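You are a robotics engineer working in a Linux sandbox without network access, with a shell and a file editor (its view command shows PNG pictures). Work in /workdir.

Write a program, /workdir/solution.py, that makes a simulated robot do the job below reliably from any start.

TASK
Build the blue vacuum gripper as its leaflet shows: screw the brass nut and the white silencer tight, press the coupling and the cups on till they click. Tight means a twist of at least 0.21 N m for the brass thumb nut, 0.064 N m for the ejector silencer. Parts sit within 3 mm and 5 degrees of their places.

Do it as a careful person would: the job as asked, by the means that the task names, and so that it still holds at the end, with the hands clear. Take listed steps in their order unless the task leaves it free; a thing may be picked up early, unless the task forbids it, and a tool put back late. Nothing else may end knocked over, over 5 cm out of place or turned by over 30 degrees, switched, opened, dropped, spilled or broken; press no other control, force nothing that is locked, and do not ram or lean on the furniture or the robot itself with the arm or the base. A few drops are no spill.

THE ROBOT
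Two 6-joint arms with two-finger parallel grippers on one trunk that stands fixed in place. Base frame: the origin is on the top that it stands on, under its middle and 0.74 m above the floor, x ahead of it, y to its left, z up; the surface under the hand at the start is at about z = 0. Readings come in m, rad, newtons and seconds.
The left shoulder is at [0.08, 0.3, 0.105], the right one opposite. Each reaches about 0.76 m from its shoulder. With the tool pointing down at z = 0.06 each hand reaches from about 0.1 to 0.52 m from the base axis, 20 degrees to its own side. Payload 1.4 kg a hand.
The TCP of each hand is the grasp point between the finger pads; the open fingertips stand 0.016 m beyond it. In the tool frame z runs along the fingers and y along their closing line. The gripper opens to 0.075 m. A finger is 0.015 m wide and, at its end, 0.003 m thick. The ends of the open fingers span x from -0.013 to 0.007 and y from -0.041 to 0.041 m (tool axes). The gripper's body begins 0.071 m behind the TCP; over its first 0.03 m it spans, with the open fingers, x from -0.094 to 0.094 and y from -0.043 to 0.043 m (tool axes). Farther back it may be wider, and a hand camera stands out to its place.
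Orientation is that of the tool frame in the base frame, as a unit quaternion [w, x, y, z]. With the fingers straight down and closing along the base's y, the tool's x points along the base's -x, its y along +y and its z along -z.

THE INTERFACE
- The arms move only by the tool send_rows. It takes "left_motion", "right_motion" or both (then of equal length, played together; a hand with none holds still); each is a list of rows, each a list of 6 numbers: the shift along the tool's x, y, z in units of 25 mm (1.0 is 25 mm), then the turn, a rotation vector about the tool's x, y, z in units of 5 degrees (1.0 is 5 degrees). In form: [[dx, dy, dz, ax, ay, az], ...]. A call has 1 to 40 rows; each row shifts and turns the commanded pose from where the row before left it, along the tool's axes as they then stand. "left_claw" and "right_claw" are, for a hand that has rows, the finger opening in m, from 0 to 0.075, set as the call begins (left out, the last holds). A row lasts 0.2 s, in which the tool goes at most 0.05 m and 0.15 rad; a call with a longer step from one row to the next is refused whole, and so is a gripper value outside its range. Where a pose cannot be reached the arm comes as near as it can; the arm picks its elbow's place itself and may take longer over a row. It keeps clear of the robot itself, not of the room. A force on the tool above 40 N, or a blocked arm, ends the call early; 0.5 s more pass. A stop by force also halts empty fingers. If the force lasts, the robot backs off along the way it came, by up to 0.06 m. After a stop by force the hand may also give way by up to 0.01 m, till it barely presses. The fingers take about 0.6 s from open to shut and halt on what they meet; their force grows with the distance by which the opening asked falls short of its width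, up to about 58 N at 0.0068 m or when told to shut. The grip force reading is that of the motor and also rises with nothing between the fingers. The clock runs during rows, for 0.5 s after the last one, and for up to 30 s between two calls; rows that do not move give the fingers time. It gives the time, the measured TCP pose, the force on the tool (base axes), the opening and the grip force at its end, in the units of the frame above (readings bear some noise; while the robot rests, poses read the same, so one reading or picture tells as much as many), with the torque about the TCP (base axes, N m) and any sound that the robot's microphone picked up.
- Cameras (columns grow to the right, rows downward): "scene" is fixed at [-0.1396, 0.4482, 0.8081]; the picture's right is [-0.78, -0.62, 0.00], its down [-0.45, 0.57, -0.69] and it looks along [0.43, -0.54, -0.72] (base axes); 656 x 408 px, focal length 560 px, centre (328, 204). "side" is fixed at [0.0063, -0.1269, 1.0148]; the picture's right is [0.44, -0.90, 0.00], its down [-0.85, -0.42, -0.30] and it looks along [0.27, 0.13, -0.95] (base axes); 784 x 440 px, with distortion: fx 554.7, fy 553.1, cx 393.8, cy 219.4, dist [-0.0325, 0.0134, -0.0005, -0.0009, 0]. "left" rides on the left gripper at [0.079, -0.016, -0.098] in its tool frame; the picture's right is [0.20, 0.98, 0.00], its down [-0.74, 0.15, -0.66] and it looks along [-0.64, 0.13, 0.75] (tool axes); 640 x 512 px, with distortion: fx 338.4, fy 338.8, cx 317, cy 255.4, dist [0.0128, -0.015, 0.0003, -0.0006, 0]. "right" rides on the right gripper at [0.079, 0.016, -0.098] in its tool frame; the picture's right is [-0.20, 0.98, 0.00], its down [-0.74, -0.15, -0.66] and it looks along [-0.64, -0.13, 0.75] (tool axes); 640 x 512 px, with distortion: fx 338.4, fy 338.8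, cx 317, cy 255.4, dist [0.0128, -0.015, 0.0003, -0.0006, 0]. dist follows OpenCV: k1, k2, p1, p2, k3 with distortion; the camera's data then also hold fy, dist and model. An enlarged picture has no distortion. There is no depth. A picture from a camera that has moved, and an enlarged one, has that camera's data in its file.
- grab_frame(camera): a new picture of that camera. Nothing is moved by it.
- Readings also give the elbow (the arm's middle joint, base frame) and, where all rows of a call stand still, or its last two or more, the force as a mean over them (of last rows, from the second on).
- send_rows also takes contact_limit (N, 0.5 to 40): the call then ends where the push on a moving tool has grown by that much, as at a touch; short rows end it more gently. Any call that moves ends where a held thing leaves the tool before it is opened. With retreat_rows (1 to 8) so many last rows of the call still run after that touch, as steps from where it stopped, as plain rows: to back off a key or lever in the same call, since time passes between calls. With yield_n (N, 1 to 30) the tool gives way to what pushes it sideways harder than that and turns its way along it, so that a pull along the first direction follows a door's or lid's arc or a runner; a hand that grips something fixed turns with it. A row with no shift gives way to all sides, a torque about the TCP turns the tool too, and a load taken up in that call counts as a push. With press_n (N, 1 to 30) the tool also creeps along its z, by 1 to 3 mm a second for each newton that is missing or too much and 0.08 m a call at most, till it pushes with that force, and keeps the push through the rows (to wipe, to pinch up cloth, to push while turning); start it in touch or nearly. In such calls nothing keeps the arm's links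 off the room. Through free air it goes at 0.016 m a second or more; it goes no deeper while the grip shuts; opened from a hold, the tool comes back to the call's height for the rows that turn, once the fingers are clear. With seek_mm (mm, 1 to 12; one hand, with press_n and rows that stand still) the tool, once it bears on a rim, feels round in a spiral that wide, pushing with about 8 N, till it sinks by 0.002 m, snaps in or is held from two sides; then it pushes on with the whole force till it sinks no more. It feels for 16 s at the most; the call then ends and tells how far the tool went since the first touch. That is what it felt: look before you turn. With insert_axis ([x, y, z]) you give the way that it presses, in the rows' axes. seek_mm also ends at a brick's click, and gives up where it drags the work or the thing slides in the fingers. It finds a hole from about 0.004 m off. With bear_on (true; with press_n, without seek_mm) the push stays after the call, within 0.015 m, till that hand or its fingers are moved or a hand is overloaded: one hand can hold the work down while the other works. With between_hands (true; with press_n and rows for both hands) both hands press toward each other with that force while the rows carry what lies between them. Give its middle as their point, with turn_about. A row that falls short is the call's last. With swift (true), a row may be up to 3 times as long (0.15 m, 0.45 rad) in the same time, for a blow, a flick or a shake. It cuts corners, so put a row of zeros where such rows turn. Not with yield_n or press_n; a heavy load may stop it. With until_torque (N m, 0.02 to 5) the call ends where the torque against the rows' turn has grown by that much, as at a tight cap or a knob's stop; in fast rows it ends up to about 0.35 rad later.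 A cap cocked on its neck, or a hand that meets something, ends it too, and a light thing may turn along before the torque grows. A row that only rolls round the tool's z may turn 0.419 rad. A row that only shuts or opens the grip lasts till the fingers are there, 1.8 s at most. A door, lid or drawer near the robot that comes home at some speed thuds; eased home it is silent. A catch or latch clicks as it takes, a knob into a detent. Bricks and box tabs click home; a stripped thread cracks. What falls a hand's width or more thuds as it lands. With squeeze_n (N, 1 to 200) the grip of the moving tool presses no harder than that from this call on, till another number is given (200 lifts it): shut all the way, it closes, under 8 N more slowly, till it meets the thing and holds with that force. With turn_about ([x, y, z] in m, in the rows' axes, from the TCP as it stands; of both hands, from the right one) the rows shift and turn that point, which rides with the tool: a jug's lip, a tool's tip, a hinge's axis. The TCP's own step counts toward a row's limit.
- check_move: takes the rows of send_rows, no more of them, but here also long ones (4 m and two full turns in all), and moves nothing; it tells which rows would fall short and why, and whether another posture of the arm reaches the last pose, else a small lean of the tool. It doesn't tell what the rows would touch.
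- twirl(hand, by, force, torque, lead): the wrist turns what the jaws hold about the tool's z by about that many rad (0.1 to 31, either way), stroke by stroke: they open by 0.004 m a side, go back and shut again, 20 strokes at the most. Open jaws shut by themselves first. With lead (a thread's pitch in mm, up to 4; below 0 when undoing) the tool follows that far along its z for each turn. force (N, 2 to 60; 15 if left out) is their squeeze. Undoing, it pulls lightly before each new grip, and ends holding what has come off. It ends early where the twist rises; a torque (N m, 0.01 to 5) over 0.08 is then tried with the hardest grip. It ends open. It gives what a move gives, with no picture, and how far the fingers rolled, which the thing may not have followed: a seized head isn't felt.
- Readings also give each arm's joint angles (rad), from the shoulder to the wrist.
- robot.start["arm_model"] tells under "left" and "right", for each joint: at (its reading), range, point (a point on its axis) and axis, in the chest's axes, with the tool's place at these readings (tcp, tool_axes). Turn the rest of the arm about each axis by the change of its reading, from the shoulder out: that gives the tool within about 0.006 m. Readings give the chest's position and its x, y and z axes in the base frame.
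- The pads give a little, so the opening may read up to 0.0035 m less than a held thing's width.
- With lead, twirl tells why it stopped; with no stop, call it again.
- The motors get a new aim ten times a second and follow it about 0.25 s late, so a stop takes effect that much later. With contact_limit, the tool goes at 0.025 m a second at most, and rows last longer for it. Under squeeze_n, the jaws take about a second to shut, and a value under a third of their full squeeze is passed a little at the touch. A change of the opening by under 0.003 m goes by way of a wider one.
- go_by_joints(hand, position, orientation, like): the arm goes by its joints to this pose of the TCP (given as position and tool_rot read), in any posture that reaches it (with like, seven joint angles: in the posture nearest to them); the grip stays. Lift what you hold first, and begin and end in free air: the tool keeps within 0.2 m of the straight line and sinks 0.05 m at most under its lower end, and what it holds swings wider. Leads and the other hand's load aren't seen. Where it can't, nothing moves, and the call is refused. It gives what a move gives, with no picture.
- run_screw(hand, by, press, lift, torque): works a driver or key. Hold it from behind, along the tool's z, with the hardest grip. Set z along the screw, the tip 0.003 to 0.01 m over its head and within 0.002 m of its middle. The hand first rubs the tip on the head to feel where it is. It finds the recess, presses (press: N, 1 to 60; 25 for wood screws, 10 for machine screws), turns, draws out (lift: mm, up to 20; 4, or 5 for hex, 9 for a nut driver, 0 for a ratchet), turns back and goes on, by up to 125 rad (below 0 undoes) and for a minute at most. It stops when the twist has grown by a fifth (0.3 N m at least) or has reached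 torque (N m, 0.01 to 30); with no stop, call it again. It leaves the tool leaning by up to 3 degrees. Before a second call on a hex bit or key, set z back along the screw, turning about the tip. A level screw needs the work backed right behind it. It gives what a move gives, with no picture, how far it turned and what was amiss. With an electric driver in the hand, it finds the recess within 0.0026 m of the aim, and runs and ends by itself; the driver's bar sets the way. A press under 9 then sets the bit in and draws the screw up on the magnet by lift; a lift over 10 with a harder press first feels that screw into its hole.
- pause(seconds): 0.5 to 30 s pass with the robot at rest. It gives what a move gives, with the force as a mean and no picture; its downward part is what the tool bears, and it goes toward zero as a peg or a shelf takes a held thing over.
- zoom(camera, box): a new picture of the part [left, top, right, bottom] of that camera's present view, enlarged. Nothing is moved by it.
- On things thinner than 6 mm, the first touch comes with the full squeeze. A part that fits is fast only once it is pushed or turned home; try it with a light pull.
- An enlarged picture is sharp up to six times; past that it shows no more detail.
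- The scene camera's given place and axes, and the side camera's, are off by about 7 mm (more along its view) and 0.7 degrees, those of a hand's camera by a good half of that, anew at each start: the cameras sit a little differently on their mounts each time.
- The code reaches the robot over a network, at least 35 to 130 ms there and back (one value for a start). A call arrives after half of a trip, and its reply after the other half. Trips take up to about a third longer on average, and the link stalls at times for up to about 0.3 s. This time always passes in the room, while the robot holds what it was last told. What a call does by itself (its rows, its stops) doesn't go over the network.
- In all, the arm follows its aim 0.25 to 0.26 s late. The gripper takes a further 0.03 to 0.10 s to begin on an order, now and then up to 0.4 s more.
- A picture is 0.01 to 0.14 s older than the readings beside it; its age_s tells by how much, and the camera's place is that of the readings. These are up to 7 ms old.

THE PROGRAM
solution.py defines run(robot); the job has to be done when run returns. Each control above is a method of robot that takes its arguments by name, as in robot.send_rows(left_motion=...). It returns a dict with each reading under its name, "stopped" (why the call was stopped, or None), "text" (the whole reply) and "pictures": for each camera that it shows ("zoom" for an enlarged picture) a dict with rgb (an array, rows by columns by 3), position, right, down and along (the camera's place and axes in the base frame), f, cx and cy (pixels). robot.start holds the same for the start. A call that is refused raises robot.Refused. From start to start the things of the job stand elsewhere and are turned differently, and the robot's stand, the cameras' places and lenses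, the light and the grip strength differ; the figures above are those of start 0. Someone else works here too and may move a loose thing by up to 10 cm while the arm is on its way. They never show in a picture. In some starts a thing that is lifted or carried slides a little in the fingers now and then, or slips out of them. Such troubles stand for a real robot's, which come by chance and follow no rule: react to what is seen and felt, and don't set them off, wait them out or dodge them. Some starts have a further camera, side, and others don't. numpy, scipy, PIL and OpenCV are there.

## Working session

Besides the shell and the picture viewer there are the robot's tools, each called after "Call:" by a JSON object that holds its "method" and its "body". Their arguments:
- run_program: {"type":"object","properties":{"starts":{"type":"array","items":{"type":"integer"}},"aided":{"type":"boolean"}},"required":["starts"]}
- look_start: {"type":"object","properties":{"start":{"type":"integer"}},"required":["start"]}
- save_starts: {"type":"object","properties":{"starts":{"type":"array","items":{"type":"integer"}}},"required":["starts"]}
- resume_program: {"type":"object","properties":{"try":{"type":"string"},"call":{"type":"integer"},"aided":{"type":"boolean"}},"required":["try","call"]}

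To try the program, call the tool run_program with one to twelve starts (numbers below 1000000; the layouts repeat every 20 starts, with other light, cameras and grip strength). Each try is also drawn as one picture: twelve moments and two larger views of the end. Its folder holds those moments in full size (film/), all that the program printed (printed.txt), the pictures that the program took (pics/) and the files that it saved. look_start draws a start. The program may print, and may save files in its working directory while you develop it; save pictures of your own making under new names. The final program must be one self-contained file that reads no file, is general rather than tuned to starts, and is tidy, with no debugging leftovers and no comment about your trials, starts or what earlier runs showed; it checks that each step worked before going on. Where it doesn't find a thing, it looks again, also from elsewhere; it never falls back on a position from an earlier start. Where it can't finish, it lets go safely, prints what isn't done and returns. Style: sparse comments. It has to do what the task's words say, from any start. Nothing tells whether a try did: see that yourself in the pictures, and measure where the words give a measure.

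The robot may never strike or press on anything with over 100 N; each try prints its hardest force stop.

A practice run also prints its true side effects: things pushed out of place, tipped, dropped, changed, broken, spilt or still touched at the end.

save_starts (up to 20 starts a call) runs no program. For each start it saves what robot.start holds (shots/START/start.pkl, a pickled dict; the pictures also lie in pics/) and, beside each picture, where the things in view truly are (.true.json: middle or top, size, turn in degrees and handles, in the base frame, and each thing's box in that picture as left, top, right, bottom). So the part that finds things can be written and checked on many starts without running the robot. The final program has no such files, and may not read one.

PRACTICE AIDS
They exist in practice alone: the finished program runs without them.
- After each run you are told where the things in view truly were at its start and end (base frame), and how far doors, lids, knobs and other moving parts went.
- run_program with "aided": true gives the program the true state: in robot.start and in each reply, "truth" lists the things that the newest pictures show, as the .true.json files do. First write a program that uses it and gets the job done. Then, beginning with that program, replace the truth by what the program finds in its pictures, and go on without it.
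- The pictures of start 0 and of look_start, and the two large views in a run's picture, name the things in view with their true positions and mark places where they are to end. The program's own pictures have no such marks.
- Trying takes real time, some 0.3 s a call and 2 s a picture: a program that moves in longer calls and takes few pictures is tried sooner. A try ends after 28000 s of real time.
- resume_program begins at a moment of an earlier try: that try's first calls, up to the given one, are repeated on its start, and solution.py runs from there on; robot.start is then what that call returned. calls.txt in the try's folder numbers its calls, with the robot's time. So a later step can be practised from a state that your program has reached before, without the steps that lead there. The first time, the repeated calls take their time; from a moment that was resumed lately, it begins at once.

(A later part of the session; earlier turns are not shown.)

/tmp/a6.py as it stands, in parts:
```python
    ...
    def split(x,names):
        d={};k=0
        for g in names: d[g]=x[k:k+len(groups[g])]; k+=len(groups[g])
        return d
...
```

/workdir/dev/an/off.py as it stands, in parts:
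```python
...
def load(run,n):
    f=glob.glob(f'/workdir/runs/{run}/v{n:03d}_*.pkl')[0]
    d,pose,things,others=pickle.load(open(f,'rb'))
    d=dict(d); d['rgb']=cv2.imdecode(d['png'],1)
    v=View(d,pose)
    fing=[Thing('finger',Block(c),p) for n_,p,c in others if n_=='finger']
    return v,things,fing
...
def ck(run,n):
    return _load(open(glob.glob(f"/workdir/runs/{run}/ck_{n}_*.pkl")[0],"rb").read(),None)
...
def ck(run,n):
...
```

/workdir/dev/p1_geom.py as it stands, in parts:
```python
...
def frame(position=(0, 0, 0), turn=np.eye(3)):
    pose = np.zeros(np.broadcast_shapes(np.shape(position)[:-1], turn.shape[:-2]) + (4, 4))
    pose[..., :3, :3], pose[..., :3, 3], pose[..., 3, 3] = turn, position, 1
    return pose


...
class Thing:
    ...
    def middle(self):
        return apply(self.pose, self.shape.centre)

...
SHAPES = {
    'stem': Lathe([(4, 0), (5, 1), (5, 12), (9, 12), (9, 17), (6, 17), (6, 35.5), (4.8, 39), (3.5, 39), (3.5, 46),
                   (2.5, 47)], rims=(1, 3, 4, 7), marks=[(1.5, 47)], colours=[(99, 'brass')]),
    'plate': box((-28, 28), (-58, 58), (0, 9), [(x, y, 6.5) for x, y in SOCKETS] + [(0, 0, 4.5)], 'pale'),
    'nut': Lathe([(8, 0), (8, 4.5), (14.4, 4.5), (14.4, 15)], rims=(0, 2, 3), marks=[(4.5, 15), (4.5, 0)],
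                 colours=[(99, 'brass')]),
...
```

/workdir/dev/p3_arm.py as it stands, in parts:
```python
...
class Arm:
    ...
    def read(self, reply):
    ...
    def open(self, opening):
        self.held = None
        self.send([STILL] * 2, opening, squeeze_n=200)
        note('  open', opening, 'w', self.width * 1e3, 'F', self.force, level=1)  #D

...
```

```bash
cd /workdir && cat dev/p2_vision.py; cat dev/debug.py; cat dev/an/off.py; cat dev/x1.py dev/x2.py
```

```text
# ---------------------------------------------------------------- seeing

class View:
    """A picture with the pose of its camera."""

    def __init__(self, picture, pose=None):
        axes = [picture['right'], picture['down'], picture['along']]
        self.pose = frame(picture['position'], squared(axes)) if pose is None else pose
        self.focal = np.array([picture['f'], picture.get('fy', picture['f'])])
        self.centre = np.array([picture['cx'], picture['cy']])
        self.dist = np.array(picture.get('dist', np.zeros(5)))
        self.size = np.array(picture['rgb'].shape[1::-1])
        smooth = cv2.GaussianBlur(picture['rgb'].astype(np.float32), (0, 0), 0.7)
        red, green, blue = np.moveaxis(np.log(smooth + 8), -1, 0)
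        self.tones = np.dstack([(red + green + blue) / 3, red - green, blue - green])
        self.signal = np.sqrt(smooth + 8)

    @property
    def eye(self):
        return self.pose[:3, 3]

    def bend(self, n):
        k1, k2, p1, p2, k3 = self.dist
        x, y = n[..., 0], n[..., 1]
        r = np.minimum(x * x + y * y, 2.0)
        gain = 1 + r * (k1 + r * (k2 + r * k3))
        return np.stack([x * gain + 2 * p1 * x * y + p2 * (r + 2 * x * x),
                         y * gain + 2 * p2 * x * y + p1 * (r + 2 * y * y)], -1)

    def depth(self, points):
        return (points - self.eye) @ self.pose[:3, 2]

    def pixel(self, points):
        local = (points - self.eye) @ self.pose[:3, :3]
        return self.bend(np.clip(local[..., :2] / np.maximum(local[..., 2:], 5 * MM), -9, 9)) * self.focal + self.centre

    def ray(self, pixels):
        target = (np.asarray(pixels, float) - self.centre) / self.focal
        n = target
        for _ in range(4):
            n = n + target - self.bend(n)
        return np.concatenate([n, np.ones_like(n[..., :1])], -1) @ self.pose[:3, :3].T

    def on_level(self, pixels, height):
        ray = self.ray(pixels)
        return self.eye + ray * (height - self.eye[2]) / np.minimum(ray[..., 2:], -1e-3)

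    def shows(self, pixels, border=3):
        return ((pixels > border) & (pixels < self.size - 1 - border)).all(-1)

    def lookup(self, mask, points, border=3):
        """Which of the points fall on the mask."""
        pixels = self.pixel(points)
        u, v = np.moveaxis(np.clip(pixels, 0, self.size - 1).astype(int), -1, 0)
        return self.shows(pixels, border) & (self.depth(points) > 0.05) & mask[v, u]

    def scale(self, point):
        """Pixels to the metre at that point."""
        return self.focal[0] / max(self.depth(point), 0.02)

    def colours(self):
        light, red, blue = np.moveaxis(cv2.GaussianBlur(self.tones, (0, 0), 0.6), -1, 0)
        mat = (red < -0.22) & (red > -0.65) & (blue < 0.05) & (blue > -0.35)
        level = 4.6
        if (mat & (light > 4)).mean() > 0.05:
            level, mat_red, mat_blue = np.median(self.tones[mat & (light > 4)], axis=0)
            red, blue = red - mat_red - 0.38, blue - mat_blue - 0.13
        warm = red + 0.5 * blue
        dark = light < level - 0.8
        return {'brass': (blue < -0.42) & (warm < 0),
                'orange': (red > 0.3) & (warm >= 0),
                'blue': (blue > 0.17) & (red < -0.4),
                'pale': (np.abs(red + 0.03) < 0.17) & (np.abs(blue) < 0.2) & (light > level - 0.6),
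                'dark': dark,
                'mat': (np.abs(red + 0.38) < 0.15) & (np.abs(blue + 0.13) < 0.17) & ~dark}

    def draw(self, canvas, points, value=1, corner=(0, 0)):
        if len(points):
            hull = cv2.convexHull(((self.pixel(points) - corner) * 8).round().astype(np.int32))
            cv2.fillConvexPoly(canvas, hull, value, shift=3)

    def cover(self, things, margin=0):
        canvas = np.zeros(self.size[::-1], np.uint8)
        for thing in things:
            for points, _ in thing.shape.pieces:
                self.draw(canvas, in_front(self, apply(thing.pose, points)))
        return cv2.dilate(canvas, np.ones((2 * margin + 1,) * 2, np.uint8)) > 0


def in_front(view, points, near=0.02):
    """The corners of a convex solid, cut off where it reaches behind the camera."""
    depth = view.depth(points) - near
    front, back = points[depth > 0], points[depth <= 0]
    share = (depth[depth > 0][:, None] / (depth[depth > 0][:, None] - depth[depth <= 0]))[..., None]
    return np.r_[front, (front[:, None] + share * (back - front[:, None])).reshape(-1, 3)]


def sample(image, pixels):
    pixels = pixels.astype(np.float32)
    return cv2.remap(image, pixels[..., 0], pixels[..., 1], cv2.INTER_LINEAR, borderMode=cv2.BORDER_REPLICATE)


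def hidden(points, eye, things, margin=0.0):
    """Which points lie behind one of the things, seen from the eye."""
    covered = np.zeros(len(points), bool)
    way = unit(eye - points)
    for thing in things:
        along = ((thing.middle - points) * way).sum(1)
        miss = norm(points + along[:, None] * way - thing.middle)
        reach = thing.shape.reach + margin
        near = np.flatnonzero(~covered & (miss < reach) & (along > -reach))
        if len(near):
            first = np.maximum(along[near] - reach, 0.4 * MM + 2 * margin)
            last = np.minimum(along[near] + reach, norm(eye - points[near]))
            steps = first[:, None] + (last - first)[:, None] * np.linspace(0, 1, 60)
            local = apply(inverse(thing.pose), points[near, None] + steps[..., None] * way[near, None])
            inside = thing.shape.gap(local) < margin if margin else thing.shape.contains(local)
            covered[near] = inside.any(1)
    return covered


def outline(view, things, others):
    """The visible edges of the things: points, their pixels and the normals in the picture."""
    points, ahead = [], []
    for thing in things:
        edges = thing.shape.edges(apply(inverse(thing.pose), view.eye))
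        points.append(apply(thing.pose, edges[:, :3]))
        ahead.append(apply(thing.pose, edges[:, :3] + 0.1 * MM * edges[:, 3:]))
    points, ahead = np.vstack(points), np.vstack(ahead)
    pixels = view.pixel(points)
    keep = view.shows(pixels) & (view.depth(points) > 0.03)
    keep[keep] = ~hidden(points[keep], view.eye, things)
    keep[keep] = ~hidden(points[keep], view.eye, others, 0.8 * MM)
    tangents = unit(view.pixel(ahead[keep]) - pixels[keep])
    return points[keep], pixels[keep], tangents[:, ::-1] * [-1, 1]


def best_shift(view, pixels, normals, reach):
    """The shift in the picture, up to reach pixels, that lays an outline on the most edges, and its worth."""
    step = max(1.0, reach / 14)
    signal = cv2.GaussianBlur(view.signal, (0, 0), 0.6 * step)
    grid = np.arange(-reach, reach + 0.1, step)
    shifts = np.stack(np.meshgrid(grid, grid), -1).reshape(-1, 2)
    spots = pixels + shifts[:, None]
    change = norm(sample(signal, spots + normals * step) - sample(signal, spots - normals * step))
    score = (change / (change + 1.0)).mean(1) * (1 - 0.1 * (shifts ** 2).sum(1) / reach ** 2)
    return shifts[np.argmax(score)], score.max()


def find_edges(view, pixels, normals, reach):
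    """For each point, the offset along its normal of the likeliest edge, and that edge's strength."""
    offsets = np.arange(-int(reach) - 2, int(reach) + 2.1, 0.5)
    spots = pixels[:, None] + normals[:, None] * offsets[:, None]
    side = normals[:, None, ::-1] * [-1, 1]
    profile = sum(sample(view.signal, spots + k * side) for k in (-1.5, 0, 1.5)) / 3
    change = norm(profile[:, 4:] - profile[:, :-4])
    left, mid, right = change[:, :-2], change[:, 1:-1], change[:, 2:]
    offsets = offsets[3:-3]
    worth = np.sqrt(mid) * ((mid >= left) & (mid > right)) * np.exp(-0.7 * (offsets / reach) ** 2)
    k = np.argmax(worth, axis=1)
    a, b, c = (values[np.arange(len(k)), k] for values in (left, mid, right))
    between = np.clip(0.25 * (a - c) / np.minimum(a - 2 * b + c, -1e-6), -0.25, 0.25)
    return offsets[k] + between, b * (worth.max(1) > 0)


@dataclass
class Fit:
    pose: np.ndarray
    support: float
    count: int
    information: np.ndarray


def fit_pose(views, things, others=(), search=4 * MM, spread=(4 * MM, 4 * DEG), first=1.5 * MM):
    """Lays the edges of rigidly joined things on the pictures and gives the pose of the first."""
    start = pose = things[0].pose
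    origin = inverse(start)
    prior = np.diag(1 / np.repeat(spread, 3) ** 2) if len(spread) == 2 else np.diag(1 / np.square(spread))

    def outlines():
        return [(view, *outline(view, placed(things, pose @ origin), others)) for view in views]

    view, points, pixels, normals = outlines()[0]
    if search and len(points) > 8:
        middle = points.mean(0)
        shift = best_shift(view, pixels, normals, search * view.scale(middle))[0] / view.scale(middle)
        start = pose = shifted(pose, view.pose[:3, :2] @ shift)
    support, count, information = 0.0, 0, np.zeros((6, 6))
    for reach in first * np.array([1, 0.6, 0.35, 0.2, 0.2]):
        matches = []
        for view, points, pixels, normals in outlines():
            if len(points):
                span = max(reach * view.scale(points.mean(0)), 1.5)
                offsets, strength = find_edges(view, pixels, normals, span)
                matches.append((view, apply(inverse(pose), points), pixels + normals * offsets[:, None], normals,
                                np.clip(strength / 0.4 - 0.4, 0, 1), np.full(len(points), max(span / 3, 0.5))))
        if sum(len(match[1]) for match in matches) < 12:
            return Fit(pose, 0.0, 0, information)
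        trust, width = (np.concatenate([match[k] for match in matches]) for k in (4, 5))

        def errors(at):
            return np.concatenate([((v.pixel(apply(at, local)) - seen) * n).sum(1) for v, local, seen, n, *_ in matches])

        slope = (np.array([errors(at) for at in nudged(pose, np.eye(6) * 1e-6)]) - errors(pose)).T / 1e-6
        for _ in range(4):
            error = errors(pose)
            weight = trust / (1 + (error / width) ** 2) ** 2 / (3 * width) ** 2
            information = slope.T @ (weight[:, None] * slope)
            pull = slope.T @ (weight * error) + prior @ difference(pose, start)
            pose = nudged(pose, -np.linalg.solve(information + prior, pull))
        good = (trust > 0.3) & (np.abs(errors(pose)) < 1.5 * width)
        support, count = good.mean(), int(good.sum())
    return Fit(pose, support, count, information)


def search_pose(view, things, others):
    """As fit_pose, from a guess that may be centimetres and some degrees off."""
    start = things[0].pose
    points, _, normals = outline(view, things, others)
    if len(points) < 30:
        return Fit(start, 0.0, 0, np.zeros((6, 6)))
    scale, guesses = view.scale(points.mean(0)), []
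    for yaw, nearer in zip(*grid(np.arange(-9, 10, 3) * DEG, [-14 * MM, 0, 14 * MM])):
        pose = nudged(start, np.r_[unit(view.eye - points.mean(0)) * nearer, UP * yaw])
        shift, worth = best_shift(view, view.pixel(apply(pose @ inverse(start), points[::2])), normals[::2], 28 * MM * scale)
        guesses.append((worth, shifted(pose, view.pose[:3, :2] @ shift / scale)))
    fits = []
    for _, pose in sorted(guesses, key=lambda guess: -guess[0])[:8]:
        for first in (7 * MM, 3 * MM):
            fit = fit_pose([view], placed(things, pose @ inverse(start)), others, 0, (10 * MM, 4 * DEG), first)
            pose = fit.pose
        fits.append(fit)
        if fit.support > 0.7:
            break
    return max(fits, key=lambda fit: fit.support)


def edge_worth(view, signal, thing, others, step):
    """How strongly a blurred picture changes across the thing's outline."""
    _, pixels, normals = outline(view, [thing], others)
    if len(pixels) < 12:
        return 0.0
    change = norm(np.subtract(*sample(signal, np.array([pixels + normals * step, pixels - normals * step]))))
    return (change / (change + 1.0)).mean()


def placed(things, pose):
    return [thing.at(pose @ thing.pose) for thing in things]


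def silhouette(view, thing, corner, size):
    """For each of the thing's colours, where it shows in a window of the picture."""
    canvas = np.zeros(size[::-1], np.uint8)
    pieces = [(apply(thing.pose, points), colour) for points, colour in thing.shape.pieces]
    names = sorted({colour for _, colour in pieces})
    for points, colour in sorted(pieces, key=lambda piece: -norm(piece[0].mean(0) - view.eye)):
        view.draw(canvas, points, names.index(colour) + 1, corner)
    return {name: canvas == k + 1 for k, name in enumerate(names)}


def match(view, colours, free, thing, middle, extent):
    """Slides a resting part over a blob of colour; gives how well it explains it, and where."""
    level = thing.middle[2]
    thing = thing.at(shifted(thing.pose, view.on_level(middle, level) - thing.middle))
    pixels = view.pixel(apply(thing.pose, thing.shape.corners))
    corner, size = np.floor(pixels.min(0)).astype(int) - 1, np.ceil(np.ptp(pixels, axis=0)).astype(int) + 3
    if size.max() > 500:
        return -np.inf, thing
    slide = np.maximum(np.abs(extent - size) // 2, size // 4) + 3
    window = np.stack(np.meshgrid(*[np.arange(c - s, c + n + s) for c, n, s in zip(corner, size, slide)]), -1)
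    inside = view.shows(window, 0)
    x, y = np.moveaxis(np.clip(window, 0, view.size - 1), -1, 0)
    gain = 0
    for colour, mask in silhouette(view, thing, corner, size).items():
        worth = np.where(colours[colour][y, x], 1, np.where(colours['mat'][y, x], -1, -0.2)) * (inside & free[y, x])
        gain = gain + cv2.matchTemplate(worth.astype(np.float32), mask.astype(np.float32), cv2.TM_CCORR)
    _, best, _, at = cv2.minMaxLoc(gain)
    thing.pose = shifted(thing.pose, view.on_level(view.pixel(thing.middle) + at - slide, level) - thing.middle)
    return best * (1.12 if lean(thing.pose) < 0.1 else 1), thing


KINDS = {'pale': ('plate', 'rack', 'silencer'), 'orange': ('cup',), 'brass': ('stem', 'nut'),
         'blue': ('coupling',), 'dark': ('coupling',)}


def spot(view, colours, free, ground):
    """The parts that stand out from the ground, as far as the free pixels of a picture show them."""
    found, free = [], free.copy()
    for colour, names in KINDS.items():
        left = (cv2.morphologyEx(colours[colour].astype(np.uint8), cv2.MORPH_OPEN, np.ones((3, 3))) > 0) & ground
        for _ in range(12):
            count, labels, stats, centres = cv2.connectedComponentsWithStats((left & free).astype(np.uint8))
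            areas = [stats[k, 4] / view.scale(view.on_level(centres[k], 0.015)) ** 2 * (stats[k, 4] > 20)
                     for k in range(1, count)]
            if max(areas, default=0) < (8 * MM) ** 2:
                break
            blob = labels == np.argmax(areas) + 1
            pixels = np.argwhere(blob)[:, ::-1]
            extent, usable = np.ptp(pixels, axis=0), free & ground if colour == 'pale' else free
            tries = [match(view, colours, usable, Thing(name, SHAPES[name], rest), pixels.mean(0), extent)
                     for name in names for rest in RESTS[name]]
            tries = [match(view, colours, usable, thing, view.pixel(thing.middle), extent)
                     for _, thing in sorted(tries, key=lambda result: -result[0])[:8]]
            thing = max(tries, key=lambda result: result[0])[1]
            shown = silhouette(view, thing, (0, 0), view.size)
            whole = np.any(list(shown.values()), axis=0)
            grown = cv2.dilate(whole.astype(np.uint8), np.ones((7, 7))) > 0
            right, area = np.array([((mask & usable & colours[name]).sum(), (mask & usable).sum())
                                    for name, mask in shown.items()]).T
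            visible = (whole & usable).sum() / max(whole.sum(), 1)
            in_frame = view.shows(view.pixel(apply(thing.pose, thing.shape.corners)), 0).mean()
            fill = right.sum() / max(area.sum(), 1) * (right >= 0.25 * area).all()
            spill = (colours[colour] & ground & grown & ~whole).sum() / max((grown & ~whole).sum(), 1)
            note('blob', colour, thing.name, round(lean(thing.pose) / DEG), thing.middle, np.array([fill, spill, visible, in_frame]), level=2)  #D
            if fill > 0.55 and spill < 0.45 and visible * in_frame > 0.6:
                thing.score = fill * (visible * in_frame) ** 2 * view.scale(thing.middle) * MM
                found.append(thing)
                free &= ~grown
            if thing not in found or not (blob & whole).any():
                left &= ~blob
    return found


# ---- debugging
import time as _time, pickle as _pickle, os as _os
np.set_printoptions(precision=1, suppress=True, linewidth=250)
_state = dict(n=0, t=0.0, calls=0, truth=None)
def note(*a, level=0):
    with open('log.txt', 'a') as f:
        f.write(f"{'  ' * level}[{_state['t']:.0f} #{_state['calls']}] " + ' '.join(
            (np.array2string(x * 1e3) + 'mm' if x.shape == (3,) and np.abs(x).max() < 0.8 and a[0] != '  moved' and a[0] != '  eased' and a[0] != 'F' and a[0] != '  grip' else np.array2string(x, precision=2 if np.abs(x).max() < 1.5 else 1)) if isinstance(x, np.ndarray) else f'{x:.3g}' if isinstance(x, float) else str(x) for x in a) + '\n')
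_View = View.__init__
def _init(s, picture, pose=None):
    _View(s, picture, pose); s.pic = picture
View.__init__ = _init
def show(view, tag, things=(), others=(), text='', free=None, joined=False):
    im = (255 * (view.pic['rgb'][:, :, ::-1] / 255.) ** .7).astype(np.uint8).copy()
    if free is not None: im[~free] = im[~free] * 0.6 + np.array([40, 0, 40])
    for group in ([list(things)] if tag in ('body',) else [[t] for t in things]):
        if group:
            for p in outline(view, group, others)[1]: cv2.circle(im, tuple((p * 8).round().astype(int).tolist()), 6, (0, 0, 255), -1, 16, 3)
    _state['n'] += 1
    cv2.putText(im, f"{_state['n']} #{_state['calls']} {tag} {text}", (4, 24), 0, .8, (255, 0, 255), 2)
    cv2.imwrite(f"v{_state['n']:03d}_{tag}.jpg", im, [1, 88])
    if KEEP:
        d = {k: v for k, v in view.pic.items() if k != 'rgb'}; d['png'] = cv2.imencode('.webp', view.pic['rgb'], [64, 97])[1]
        _pickle.dump((d, view.pose, [(t.name, t.pose) for t in things], [(t.name, t.pose, t.shape.corners if t.name == 'finger' else None) for t in others]), open(f"v{_state['n']:03d}_{tag}.pkl", 'wb'))
KEEP = True
class Spy:
    def __init__(s, robot): s._r = robot; s.start = robot.start; s.Refused = robot.Refused
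    def __getattr__(s, name):
        def call(**k):
            r = getattr(s._r, name)(**k); _state['calls'] += 1; _state['t'] = r.get('t', _state['t'])
            if 'truth' in r: _state['truth'] = r['truth']
            with open('texts.txt', 'a') as f: f.write(f"#{_state['calls']} {name} { {a: (len(b) if a.endswith('motion') else b) for a, b in k.items()} } " + ' | '.join(l for l in r.get('text', '').split('\n') if not l.startswith(('left_', 'right_', 'chest', 't:'))) [:700] + '\n')
            return r
        return call
class _P(_pickle.Pickler):
    def persistent_id(s, o):
        if isinstance(o, Spy): return ('robot',)
        if isinstance(o, type) and globals().get(o.__name__) is o and o.__module__ == Job.__module__: return ('class', o.__name__)
        for k, v in SHAPES.items():
            if o is v: return ('shape', k)
        if isinstance(o, np.ndarray) and o.size > 400000: return ('none',)
def mark(job, tag):
    with open(f"ck_{_state['calls']}_{tag}.pkl", 'wb') as f: _P(f).dump(job)
    note('MARK', tag)
def _load(data, robot):
    import io
    class U(_pickle.Unpickler):
        def persistent_load(s, p):
            return robot if p[0] == 'robot' else globals()[p[1]] if p[0] == 'class' else SHAPES[p[1]] if p[0] == 'shape' else None
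    return U(io.BytesIO(data)).load()
Arm.__hash__ = lambda s: id(s) >> 4
_run = run
_RESUME = None
def run(robot):
    t = _time.process_time()
    try:
        if _RESUME:
            import base64, zlib
            _state['calls'] = _RESUME[0]
            resumed(_load(zlib.decompress(base64.b85decode(_RESUME[1])), Spy(robot)))
        else: _run(Spy(robot))
    except Exception:
        import traceback; note(traceback.format_exc()); print(traceback.format_exc()[-500:])
    note('cpu', _time.process_time() - t)
import pickle,os,sys,glob,cv2,numpy as np
os.chdir('/tmp')
exec(open('/workdir/solution.py').read())
KEEP=False
def load(run,n):
    f=glob.glob(f'/workdir/runs/{run}/v{n:03d}_*.pkl')[0]
    d,pose,things,others=pickle.load(open(f,'rb'))
    d=dict(d); d['rgb']=cv2.imdecode(d['png'],1)
    v=View(d,pose)
    fing=[Thing('finger',Block(c),p) for n_,p,c in others if n_=='finger']
    return v,things,fing
def draw(v,things,others=(),z=1,box=None,joined=False):
    im=(255*(v.pic['rgb'][:,:,::-1]/255.)**.7).astype(np.uint8).copy()
    im=cv2.resize(im,None,fx=z,fy=z,interpolation=cv2.INTER_CUBIC)
    P=[]
    for g in ([things] if joined else [[t] for t in things]):
        for p in outline(v,g,others)[1]:
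            P.append(p); cv2.circle(im,tuple((((p+.5)*z-.5)*8).round().astype(int).tolist()),10,(0,0,255),-1,16,3)
    if box and P:
        c=((np.min(P,0)+np.max(P,0))/2*z); im=cv2.getRectSubPix(im,(box,box),tuple(c.tolist()))
    return im
def sheet(ims,n):
    while len(ims)%n: ims.append(0*ims[0])
    cv2.imwrite('/tmp/v.png',np.vstack([np.hstack(ims[k:k+n]) for k in range(0,len(ims),n)]))
def ck(run,n):
    return _load(open(glob.glob(f"/workdir/runs/{run}/ck_{n}_*.pkl")[0],"rb").read(),None)
def fit_shape(make,p0,steps,cases,rounds=4):
    """cases: (view, pose, others, spread)"""
    p=np.array(p0,float); poses=[c[1] for c in cases]
    def score(p,keep=False):
        sh=make(p); tot=0
        for i,(v,_,o,sp) in enumerate(cases):
            f=fit_pose([v],[Thing('x',sh,poses[i])],o,0,sp,0.8*MM)
            if keep: poses[i]=f.pose
            _,px,nr=outline(v,[Thing('x',sh,f.pose)],o)
            c=norm(sample(v.signal,(px+nr)[None])-sample(v.signal,(px-nr)[None]))[0]
            tot+=(c/(c+.7)).mean()
        return tot/len(cases)
    best=score(p,True)
    for r in range(rounds):
        for k,s in enumerate(steps):
            for d in (1,-1):
                while s:
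                    q=p.copy(); q[k]+=d*s/(1+r)
                    sc=score(q)
                    if sc>best+1e-4: p=q; best=max(sc,score(p,True))
                    else: break
        print(r,round(best,3),np.round(p,2).tolist(),flush=True)
    return p,poses
_ck=ck
def ck(run,n):
    j=_ck(run,n)
    if not hasattr(j,'leaflet'):
        j.leaflet=Leaflet()
        for f in sorted(glob.glob(f'/workdir/runs/{run}/v*_observe.pkl'))[:12]:
            v=load(run,int(f.split('/')[-1][1:4]))[0]; j.leaflet.observe(v,j.body,v.colours()['mat'])
    if not hasattr(j,'barred'): j.barred=[]
    return j


_screw = Job.screw
def screw(self, arm):
    _screw(self, arm)
    kind = PART[self.started.name]; hold = kind.hold
    spins = -np.arange(25) * 8 * DEG
    here = np.argmin(norm(difference(self.body @ self.seat_of(self.started) @ spun(spins) @ inverse(hold), arm.tool())[:, 3:]))
    short = spins[max(here - 4, 0):][:5]
    def report(tag):
        note(tag, 'M', arm.moment * 1e3, 'F', arm.force * 10, 'e', (arm.aim - arm.motor) * 1e3, 'w', arm.width * 1e3, arm.reply[arm.side + '_finger_force'], arm.heard)
    for squeeze in (6, 10, 15, 22, 30, 42, 58, 58):
        try:
            arm.open(kind.opening)
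            self.turn(arm, hold, short[::-1], 0); report('back')
            self.turn(arm, hold, short, 0); report('free')
            self.turn(arm, hold, short[::-1], 0)
            arm.shut(squeeze)
            report(f'shut {squeeze}')
            self.turn(arm, hold, short, 0, touching=True)
            report(f'RAMP {squeeze}')
            arm.send([STILL] * 3)
            report(f'rest {squeeze}')
        except Trouble as t: note('RAMP trouble', t)
        if 'crack' in arm.heard: break
    arm.held = self.started.at(hold)
Job.screw = screw


def build(self):
    import pickle, re
    for arm in self.arms:
        arm.move(hand_pose(arm.tool()[:3, 3] * [0.65, 1, 0] + 0.14 * UP, 0.0), step=0.036, opening=WIDEST)
    self.body = frame([0.34, 0, 0.044])
    for arm in self.arms:
        q = self.parking(arm); arm.follow(arm.sweep(arm.q, q), wait=1)
    arm, out, rng = self.arms[0], [], np.random.default_rng(0)
    for home, opening in (([1.1, 0.1, 1.5, 1.3, np.pi / 2, 0], 0.03), ([1.1, 0.1, 1.5, 1.3, np.pi / 2, 0], 0.075)):
        arm.follow(arm.sweep(arm.q, np.array(home)), opening, wait=3)
        n = 0
        while n < 260:
            p = np.r_[rng.uniform([-0.04, -0.42], [0.24, 0.06]), 0.018]
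            pose = hand_pose(p, rng.uniform(-np.pi, np.pi), rng.uniform(-0.7, 0.7) * (rng.random() < 0.6))
            up = arm.joints_for(shifted(pose, np.outer(np.linspace(0.12, 0, 16), UP)))
            if not reachable(up[-4:]).all(): continue
            up = up[reachable(up)]
            if arm.gaps(up[-1], [POLE], opening) < -0.02 or arm.gaps(up[-1], [POLE], opening) > 0.029 and norm(p[:2]) > 0.2 and norm(p[:2] - arm.points[0][:2]) > 0.2: continue
            path = np.r_[np.linspace(arm.aim, up[0], 25)[1:], up[1:]]
            rows, last = [], arm.chain(arm.aim)[0]
            for goal in arm.chain(path)[0]:
                step = difference(goal, last)
                rows.append(np.r_[step[:3] @ last[:3, :3] / 0.025, step[3:] @ last[:3, :3] / (5 * DEG)].tolist()); last = goal
            try: r = arm.robot.check_move(right_motion=rows)
            except Exception as e: note('refused', e); continue
            if n < 6: note({k: v for k, v in r.items() if k != 'pictures'})
            out.append((opening, path, r['text'])); n += 1
    pickle.dump(out, open('guard.pkl', 'wb'))
    raise Trouble('mapped')
Job.build = build
```

```bash
cd /workdir && ls runs/022_start43 | head -80; tail -30 runs/022_start43/log.txt; cat runs/022_start43/printed.txt
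```

```text
calls.txt
ck_107_stem.pkl
ck_112_stem.pkl
ck_118_stem.pkl
ck_133_stem.pkl
ck_152_stem.pkl
ck_175_plate.pkl
ck_180_plate.pkl
ck_40_stem.pkl
ck_61_stem.pkl
ck_83_stem.pkl
film
film.png
log.txt
pics
printed.txt
solution.py
texts.txt
v001_find.jpg
v001_find.pkl
v002_seat.jpg
v002_seat.pkl
v003_body.jpg
v003_body.pkl
v004_body.jpg
v004_body.pkl
v005_observe.jpg
v005_observe.pkl
v006_body.jpg
v006_body.pkl
v007_observe.jpg
v007_observe.pkl
v008_seat.jpg
v008_seat.pkl
v009_body.jpg
v009_body.pkl
v010_observe.jpg
v010_observe.pkl
v011_body.jpg
v011_body.pkl
v012_observe.jpg
v012_observe.pkl
v013_body.jpg
v013_body.pkl
v014_observe.jpg
v014_observe.pkl
v015_observe.jpg
v015_observe.pkl
v016_observe.jpg
v016_observe.pkl
v017_observe.jpg
v017_observe.pkl
v018_observe.jpg
v018_observe.pkl
v019_observe.jpg
v019_observe.pkl
v020_part.jpg
v020_part.pkl
v021_observe.jpg
v021_observe.pkl
v022_held.jpg
v022_held.pkl
v023_held.jpg
v023_held.pkl
v024_body.jpg
v024_body.pkl
v025_held.jpg
v025_held.pkl
v026_body.jpg
v026_body.pkl
v027_body.jpg
v027_body.pkl
v028_fitted.jpg
v028_fitted.pkl
v029_part.jpg
v029_part.pkl
v030_observe.jpg
v030_observe.pkl
v031_held.jpg
v031_held.pkl
  [370 #183] travel right 1 [ 212.9 -258.4  145.1]mm
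  [375 #184]   moved 3 [ 0.8  0.1 -1.1 -6.3  4.7 -2.6] F [-1.3 -1.4 -2.5] M [-0.06 -0.03  0.05] w 74.5 None
    [375 #185] blob pale plate 0 [ 120.9 -413.6    4.5]mm [0.85 0.01 0.72 1.  ]
    [375 #185] blob orange cup 0 [ 196.7 -316.7   12. ]mm [0.94 0.   1.   1.  ]
    [375 #185] blob orange cup 0 [ 272.3 -321.8   12. ]mm [0.92 0.   1.   1.  ]
[375 #185] observe right 62 ['rac0', 'cup0', 'cup0', 'cup0', 'cou0', 'nut0', 'cup0', 'sil0', 'ste99', 'pla0']
[375 #185] PLAN plate direct [ 120.9 -413.6    4.5]mm right 5.5 tilt 0 None
  [375 #185] travel right 2 [ 121.6 -413.7   35.8]mm
  [380 #186]   moved 6 [-2.4  2.   0.7 -2.6  1.  -2.8] F [ 1.5 -0.8  1.4] M [ 0.04 -0.01 -0.01] w 69.8 None
  [381 #187]   moved 2 [-0.9 -0.7 -0.4  7.7  6.5 -0.8] F [-0.1  0.2  2.2] M [ 0.02  0.05 -0.01] w 69.8 None
[381 #188] part plate [np.float64(1.0)] 233 [ 122.1 -411.8    2.2]mm [  1.2   1.8   2.2 -12.2   0.3  52.5]
    [381 #189] blob orange cup 0 [ 199.1 -317.2   12. ]mm [0.96 0.   0.97 1.  ]
    [381 #189] blob dark coupling 90 [ 312.3 -527.2    8.4]mm [0.   0.22 0.88 1.  ]
    [381 #189] blob dark coupling 90 [ 176.3 -443.1    8.4]mm [0.   0.45 0.36 1.  ]
[381 #189] observe right 59 ['rac0', 'cup0', 'cup0', 'cup0', 'cou0', 'nut0', 'cup0', 'sil0', 'ste99', 'pla1']
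  [386 #190]   eased [ 2.3 -1.6  0.1 -5.5 -5.6 -4. ] F [1.6 0.1 0.7] e [-1.8 -4.1  4.   8.1 -0.  -5.8] None
  [387 #191]   moved 2 [-1.2  0.7 -1.8  6.8  5.2  6.4] F [0.3 1.2 1.8] M [ 0.08  0.03 -0.07] w 69.8 None
[387 #191] in tool [-1.4 -0.7  0.2  6.1 -5.9  6.5]
  [389 #192]   shut 28 w 56.2 23.5 F [ 0.2 -0.1  1.9]
  [390 #193]   moved 3 [ 0.2 -0.7 -1.6 -3.9 -3.2  0. ] F [-1.1 -0.3 -3.2] M [-0.04  0.   -0.01] w 56.2 None
[390 #194] held plate [np.float64(0.91)] 201 [-1.   0.1 17.3]mm [0.2 0.1 0.1 3.  1.3 6.3] axis [6.6 3. ]
[390 #194] TROUBLE no free way for the right arm
[390 #194] TROUBLE no free way for the right arm
[390 #194] TROUBLE no free way for the right arm
[390 #194] TROUBLE no free way for the right arm
[390 #194] TROUBLE no free way for the right arm
[390 #194] TROUBLE no free way for the right arm
[390 #194] TROUBLE no free way for the right arm
[390 #194] TROUBLE no free way for the right arm
[390 #194] cpu 127
Stopped: no free way for the right arm.
While clearing up: no free way for the right arm.
While clearing up: no free way for the right arm.
While clearing up: no free way for the right arm.
Not fitted: 1 x plate, 1 x nut, 1 x silencer, 1 x coupling, 4 x cup.
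```

```bash
cd /workdir && cat > /tmp/a1.py <<'EOF'
exec(open('/workdir/dev/an/off.py').read())
j=ck('022_start43',180)
arm=j.arms[0]
print([ (t.name,t.middle.round(3)) for t in j.loose])
print(j.body.round(3))
pl=Thing('plate',SHAPES['plate'],frame([0.1221,-0.4118,0.0022]))
import re
v,things,f=load('022_start43',int(sorted(glob.glob('/workdir/runs/022_start43/v*_part.pkl'))[-1].split('/')[-1][1:4]))
print(things)
EOF
python /tmp/a1.py; ls runs/022_start43 | tail -12; python dev/sheet.py 022_start43 observe 4 480 >/dev/null; cat dev/sheet.py
```

```text
[('rack', array([0.3, 0. , 0. ])), ('cup', array([ 0.3, -0.3,  0. ])), ('cup', array([0.3, 0.1, 0. ])), ('cup', array([ 0.2, -0.3,  0. ])), ('coupling', array([ 0.1, -0.1,  0. ])), ('nut', array([0.2, 0.1, 0. ])), ('cup', array([0.2, 0.1, 0. ])), ('silencer', array([0.4, 0. , 0. ])), ('stem', array([ 0.4, -0.5,  0. ]))]
[[ 1.  -0.   0.   0.2]
 [ 0.   1.  -0.  -0.2]
 [-0.   0.   1.   0. ]
 [ 0.   0.   0.   1. ]]
[('plate', array([[ 0.1, -1. , -0. ,  0.1],
       [ 1. ,  0.1,  0. , -0.4],
       [-0. , -0. ,  1. ,  0. ],
       [ 0. ,  0. ,  0. ,  1. ]]))]
v069_observe.jpg
v069_observe.pkl
v070_observe.jpg
v070_observe.pkl
v071_observe.jpg
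v071_observe.pkl
v072_part.jpg
v072_part.pkl
v073_observe.jpg
v073_observe.pkl
v074_held.jpg
v074_held.pkl
import sys,glob,cv2,numpy as np
d=sys.argv[1]; pat=sys.argv[2]; n=int(sys.argv[3]) if len(sys.argv)>3 else 4; w=int(sys.argv[4]) if len(sys.argv)>4 else 480
fs=sorted(glob.glob(f'/workdir/runs/{d}/v*.jpg'))
if pat[0].isdigit():
    keep=set()
    for p in pat.split(','):
        a=p.split('-'); keep|=set(range(int(a[0]),int(a[-1])+1))
    fs=[f for f in fs if int(f.split('/')[-1][1:4]) in keep]
else: fs=[f for f in fs if any(p in f.split('/')[-1] for p in pat.split(','))]
ims=[cv2.resize(cv2.imread(f),(w,int(w*.8)),interpolation=cv2.INTER_AREA) for f in fs[:30]]
while len(ims)%n: ims.append(0*ims[0])
cv2.imwrite('/tmp/v.png',np.vstack([np.hstack(ims[k:k+n]) for k in range(0,len(ims),n)])); print(len(fs))
```

View /workdir/runs/022_start43/film.png

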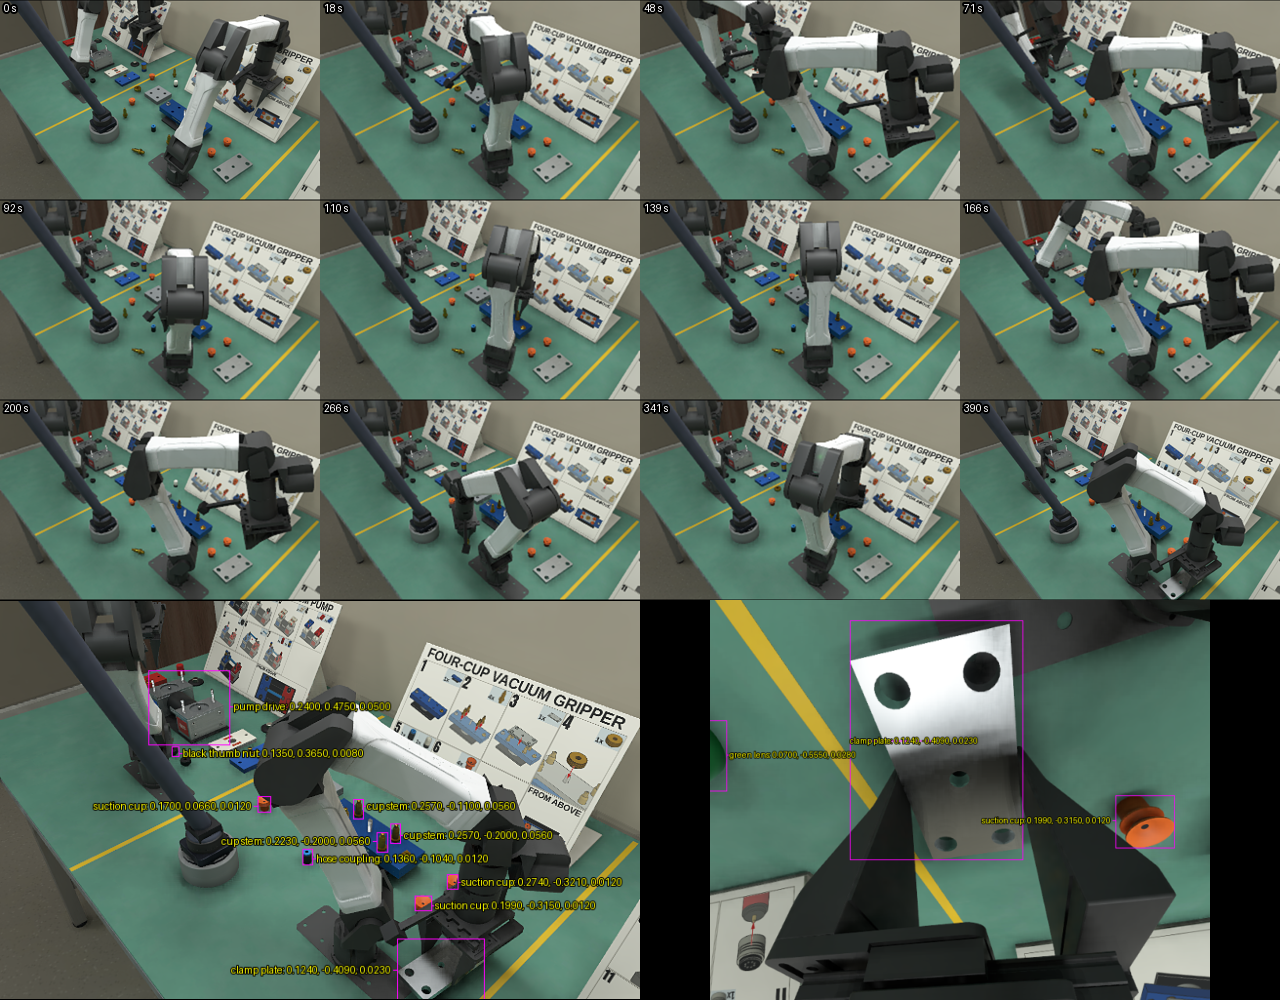

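```bash
cd /workdir && ls runs/*/guard.pkl; cat > /tmp/g1.py <<'EOF'
import pickle,glob,collections,re
f=glob.glob('/workdir/runs/*/guard.pkl')[0]
out=pickle.load(open(f,'rb'))
print(len(out))
c=collections.Counter(re.sub(r'[-\d.]+','#',t)[:400] for o,p,t in out)
for k,v in c.most_common(12): print(v,k); print()
EOF
python /tmp/g1.py; grep -n 'out of reach' runs/022_start32/texts.txt | cut -c1-700 | head; grep -v '^  ' runs/022_start32/log.txt | grep -E 'PLAN|TROUBLE' | tail -22
```

```text
runs/020_start3/guard.pkl
520
306 every row is in reach

28 right hand would fall short: row #, #, #, #, #, #, #, # (row #: the arm would meet the robot's body; short by # m and # rad; no clear posture reaches the last pose from here)

11 right hand would fall short: row #, #, # (row #: the arm would meet the robot's body; short by # m and # rad; no clear posture reaches the last pose from here; it does with the tool turned by [#, #, #] rad about the base axes)

10 right hand would fall short: row #, #, #, # (row #: the arm would meet the robot's body; short by # m and # rad; no clear posture reaches the last pose from here; it does with the tool turned by [#, #, #] rad about the base axes)

9 right hand would fall short: row #, # (row #: the arm would meet the robot's body; short by # m and # rad; no clear posture reaches the last pose from here; it does with the tool turned by [#, #, #] rad about the base axes)

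8 right hand would fall short: row #, #, #, #, # (row #: the arm would meet the robot's body; short by # m and # rad; no clear posture reaches the last pose from here; it does with the tool turned by [#, #, #] rad about the base axes)

7 right hand would fall short: row # (row #: the arm would meet the robot's body; short by # m and # rad; no clear posture reaches the last pose from here; it does with the tool turned by [#, #, #] rad about the base axes)

7 right hand would fall short: row #, #, #, #, #, #, #, #, #, # (row #: the arm would meet the robot's body; short by # m and # rad; no clear posture reaches the last pose from here)

7 right hand would fall short: row #, #, #, #, #, #, #, # (row #: the arm would meet the robot's body; short by # m and # rad; no clear posture reaches the last pose from here; it does with the tool turned by [#, #, #] rad about the base axes)

7 right hand would fall short: row #, #, #, #, #, #, #, #, # (row #: the arm would meet the robot's body; short by # m and # rad; no clear posture reaches the last pose from here)

7 right hand would fall short: row #, #, #, #, #, #, # (row #: the arm would meet the robot's body; short by # m and # rad; no clear posture reaches the last pose from here; it does with the tool turned by [#, #, #] rad about the base axes)

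6 right hand would fall short: row #, #, #, #, #, #, #, #, #, #, #, # (row #: the arm would meet the robot's body; short by # m and # rad; no clear posture reaches the last pose from here)

265:#265 send_rows {'left_motion': 34, 'left_claw': 0.0312} left hand out of reach, approached as far as the arm can: row 33 (row 33: the arm would meet the robot's body; short by 0.007 m and 0.017 rad) | left joints allow a turn about the tool's z of: [1.047, -2.967]
267:#267 send_rows {'left_motion': 6, 'left_claw': 0.0312} left hand out of reach, approached as far as the arm can: row 3 (row 3: the arm would meet the robot's body; short by 0.006 m and 0.105 rad) | left joints allow a turn about the tool's z of: [0.524, -2.793]
270:#270 send_rows {'left_motion': 5, 'left_claw': 0.0312} left hand out of reach, approached as far as the arm can: row 4 (row 4: the arm would meet the robot's body; short by 0.019 m and 0.017 rad) | left joints allow a turn about the tool's z of: [0.524, -0.175]
[109 #59] PLAN stem direct [367.  -12.1  23.5]mm right 3.7 tilt 0 None
[156 #82] PLAN stem direct [ 304.1 -190.2   23.5]mm right 3.1 tilt 0 None
[186 #103] PLAN stem direct [414.5 166.9  23.5]mm left 3.7 tilt 0 None
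[231 #128] PLAN stem direct [178.7 188.8  23.5]mm left 3.4 tilt 0 None
[266 #149] PLAN plate direct [ 292.8 -285.9    6.3]mm right 5 tilt 0 None
[310 #172] PLAN nut direct [ 125.8 -144.2    7.5]mm right 6.8 tilt 0 None
[515 #263] PLAN silencer shifting [ 107.3 -236.4   14.5]mm left 9 tilt 43 [ 181.7 -130.8    0. ]mm
[532 #265] TROUBLE the left arm fell short of its aim
[532 #265] PLAN silencer shifting [ 107.3 -236.4   14.5]mm left 10 tilt 43 [ 181.7 -130.8    0. ]mm
[537 #267] TROUBLE the left arm fell short of its aim
[537 #267] PLAN silencer shifting [ 107.3 -236.4   14.5]mm left 15.4 tilt 43 [ 181.7 -130.8    0. ]mm
[551 #270] TROUBLE the left arm fell short of its aim
[551 #270] TROUBLE no hand can take the silencer
[695 #314] TROUBLE the silencer was not found
[804 #353] TROUBLE the silencer was not found
```

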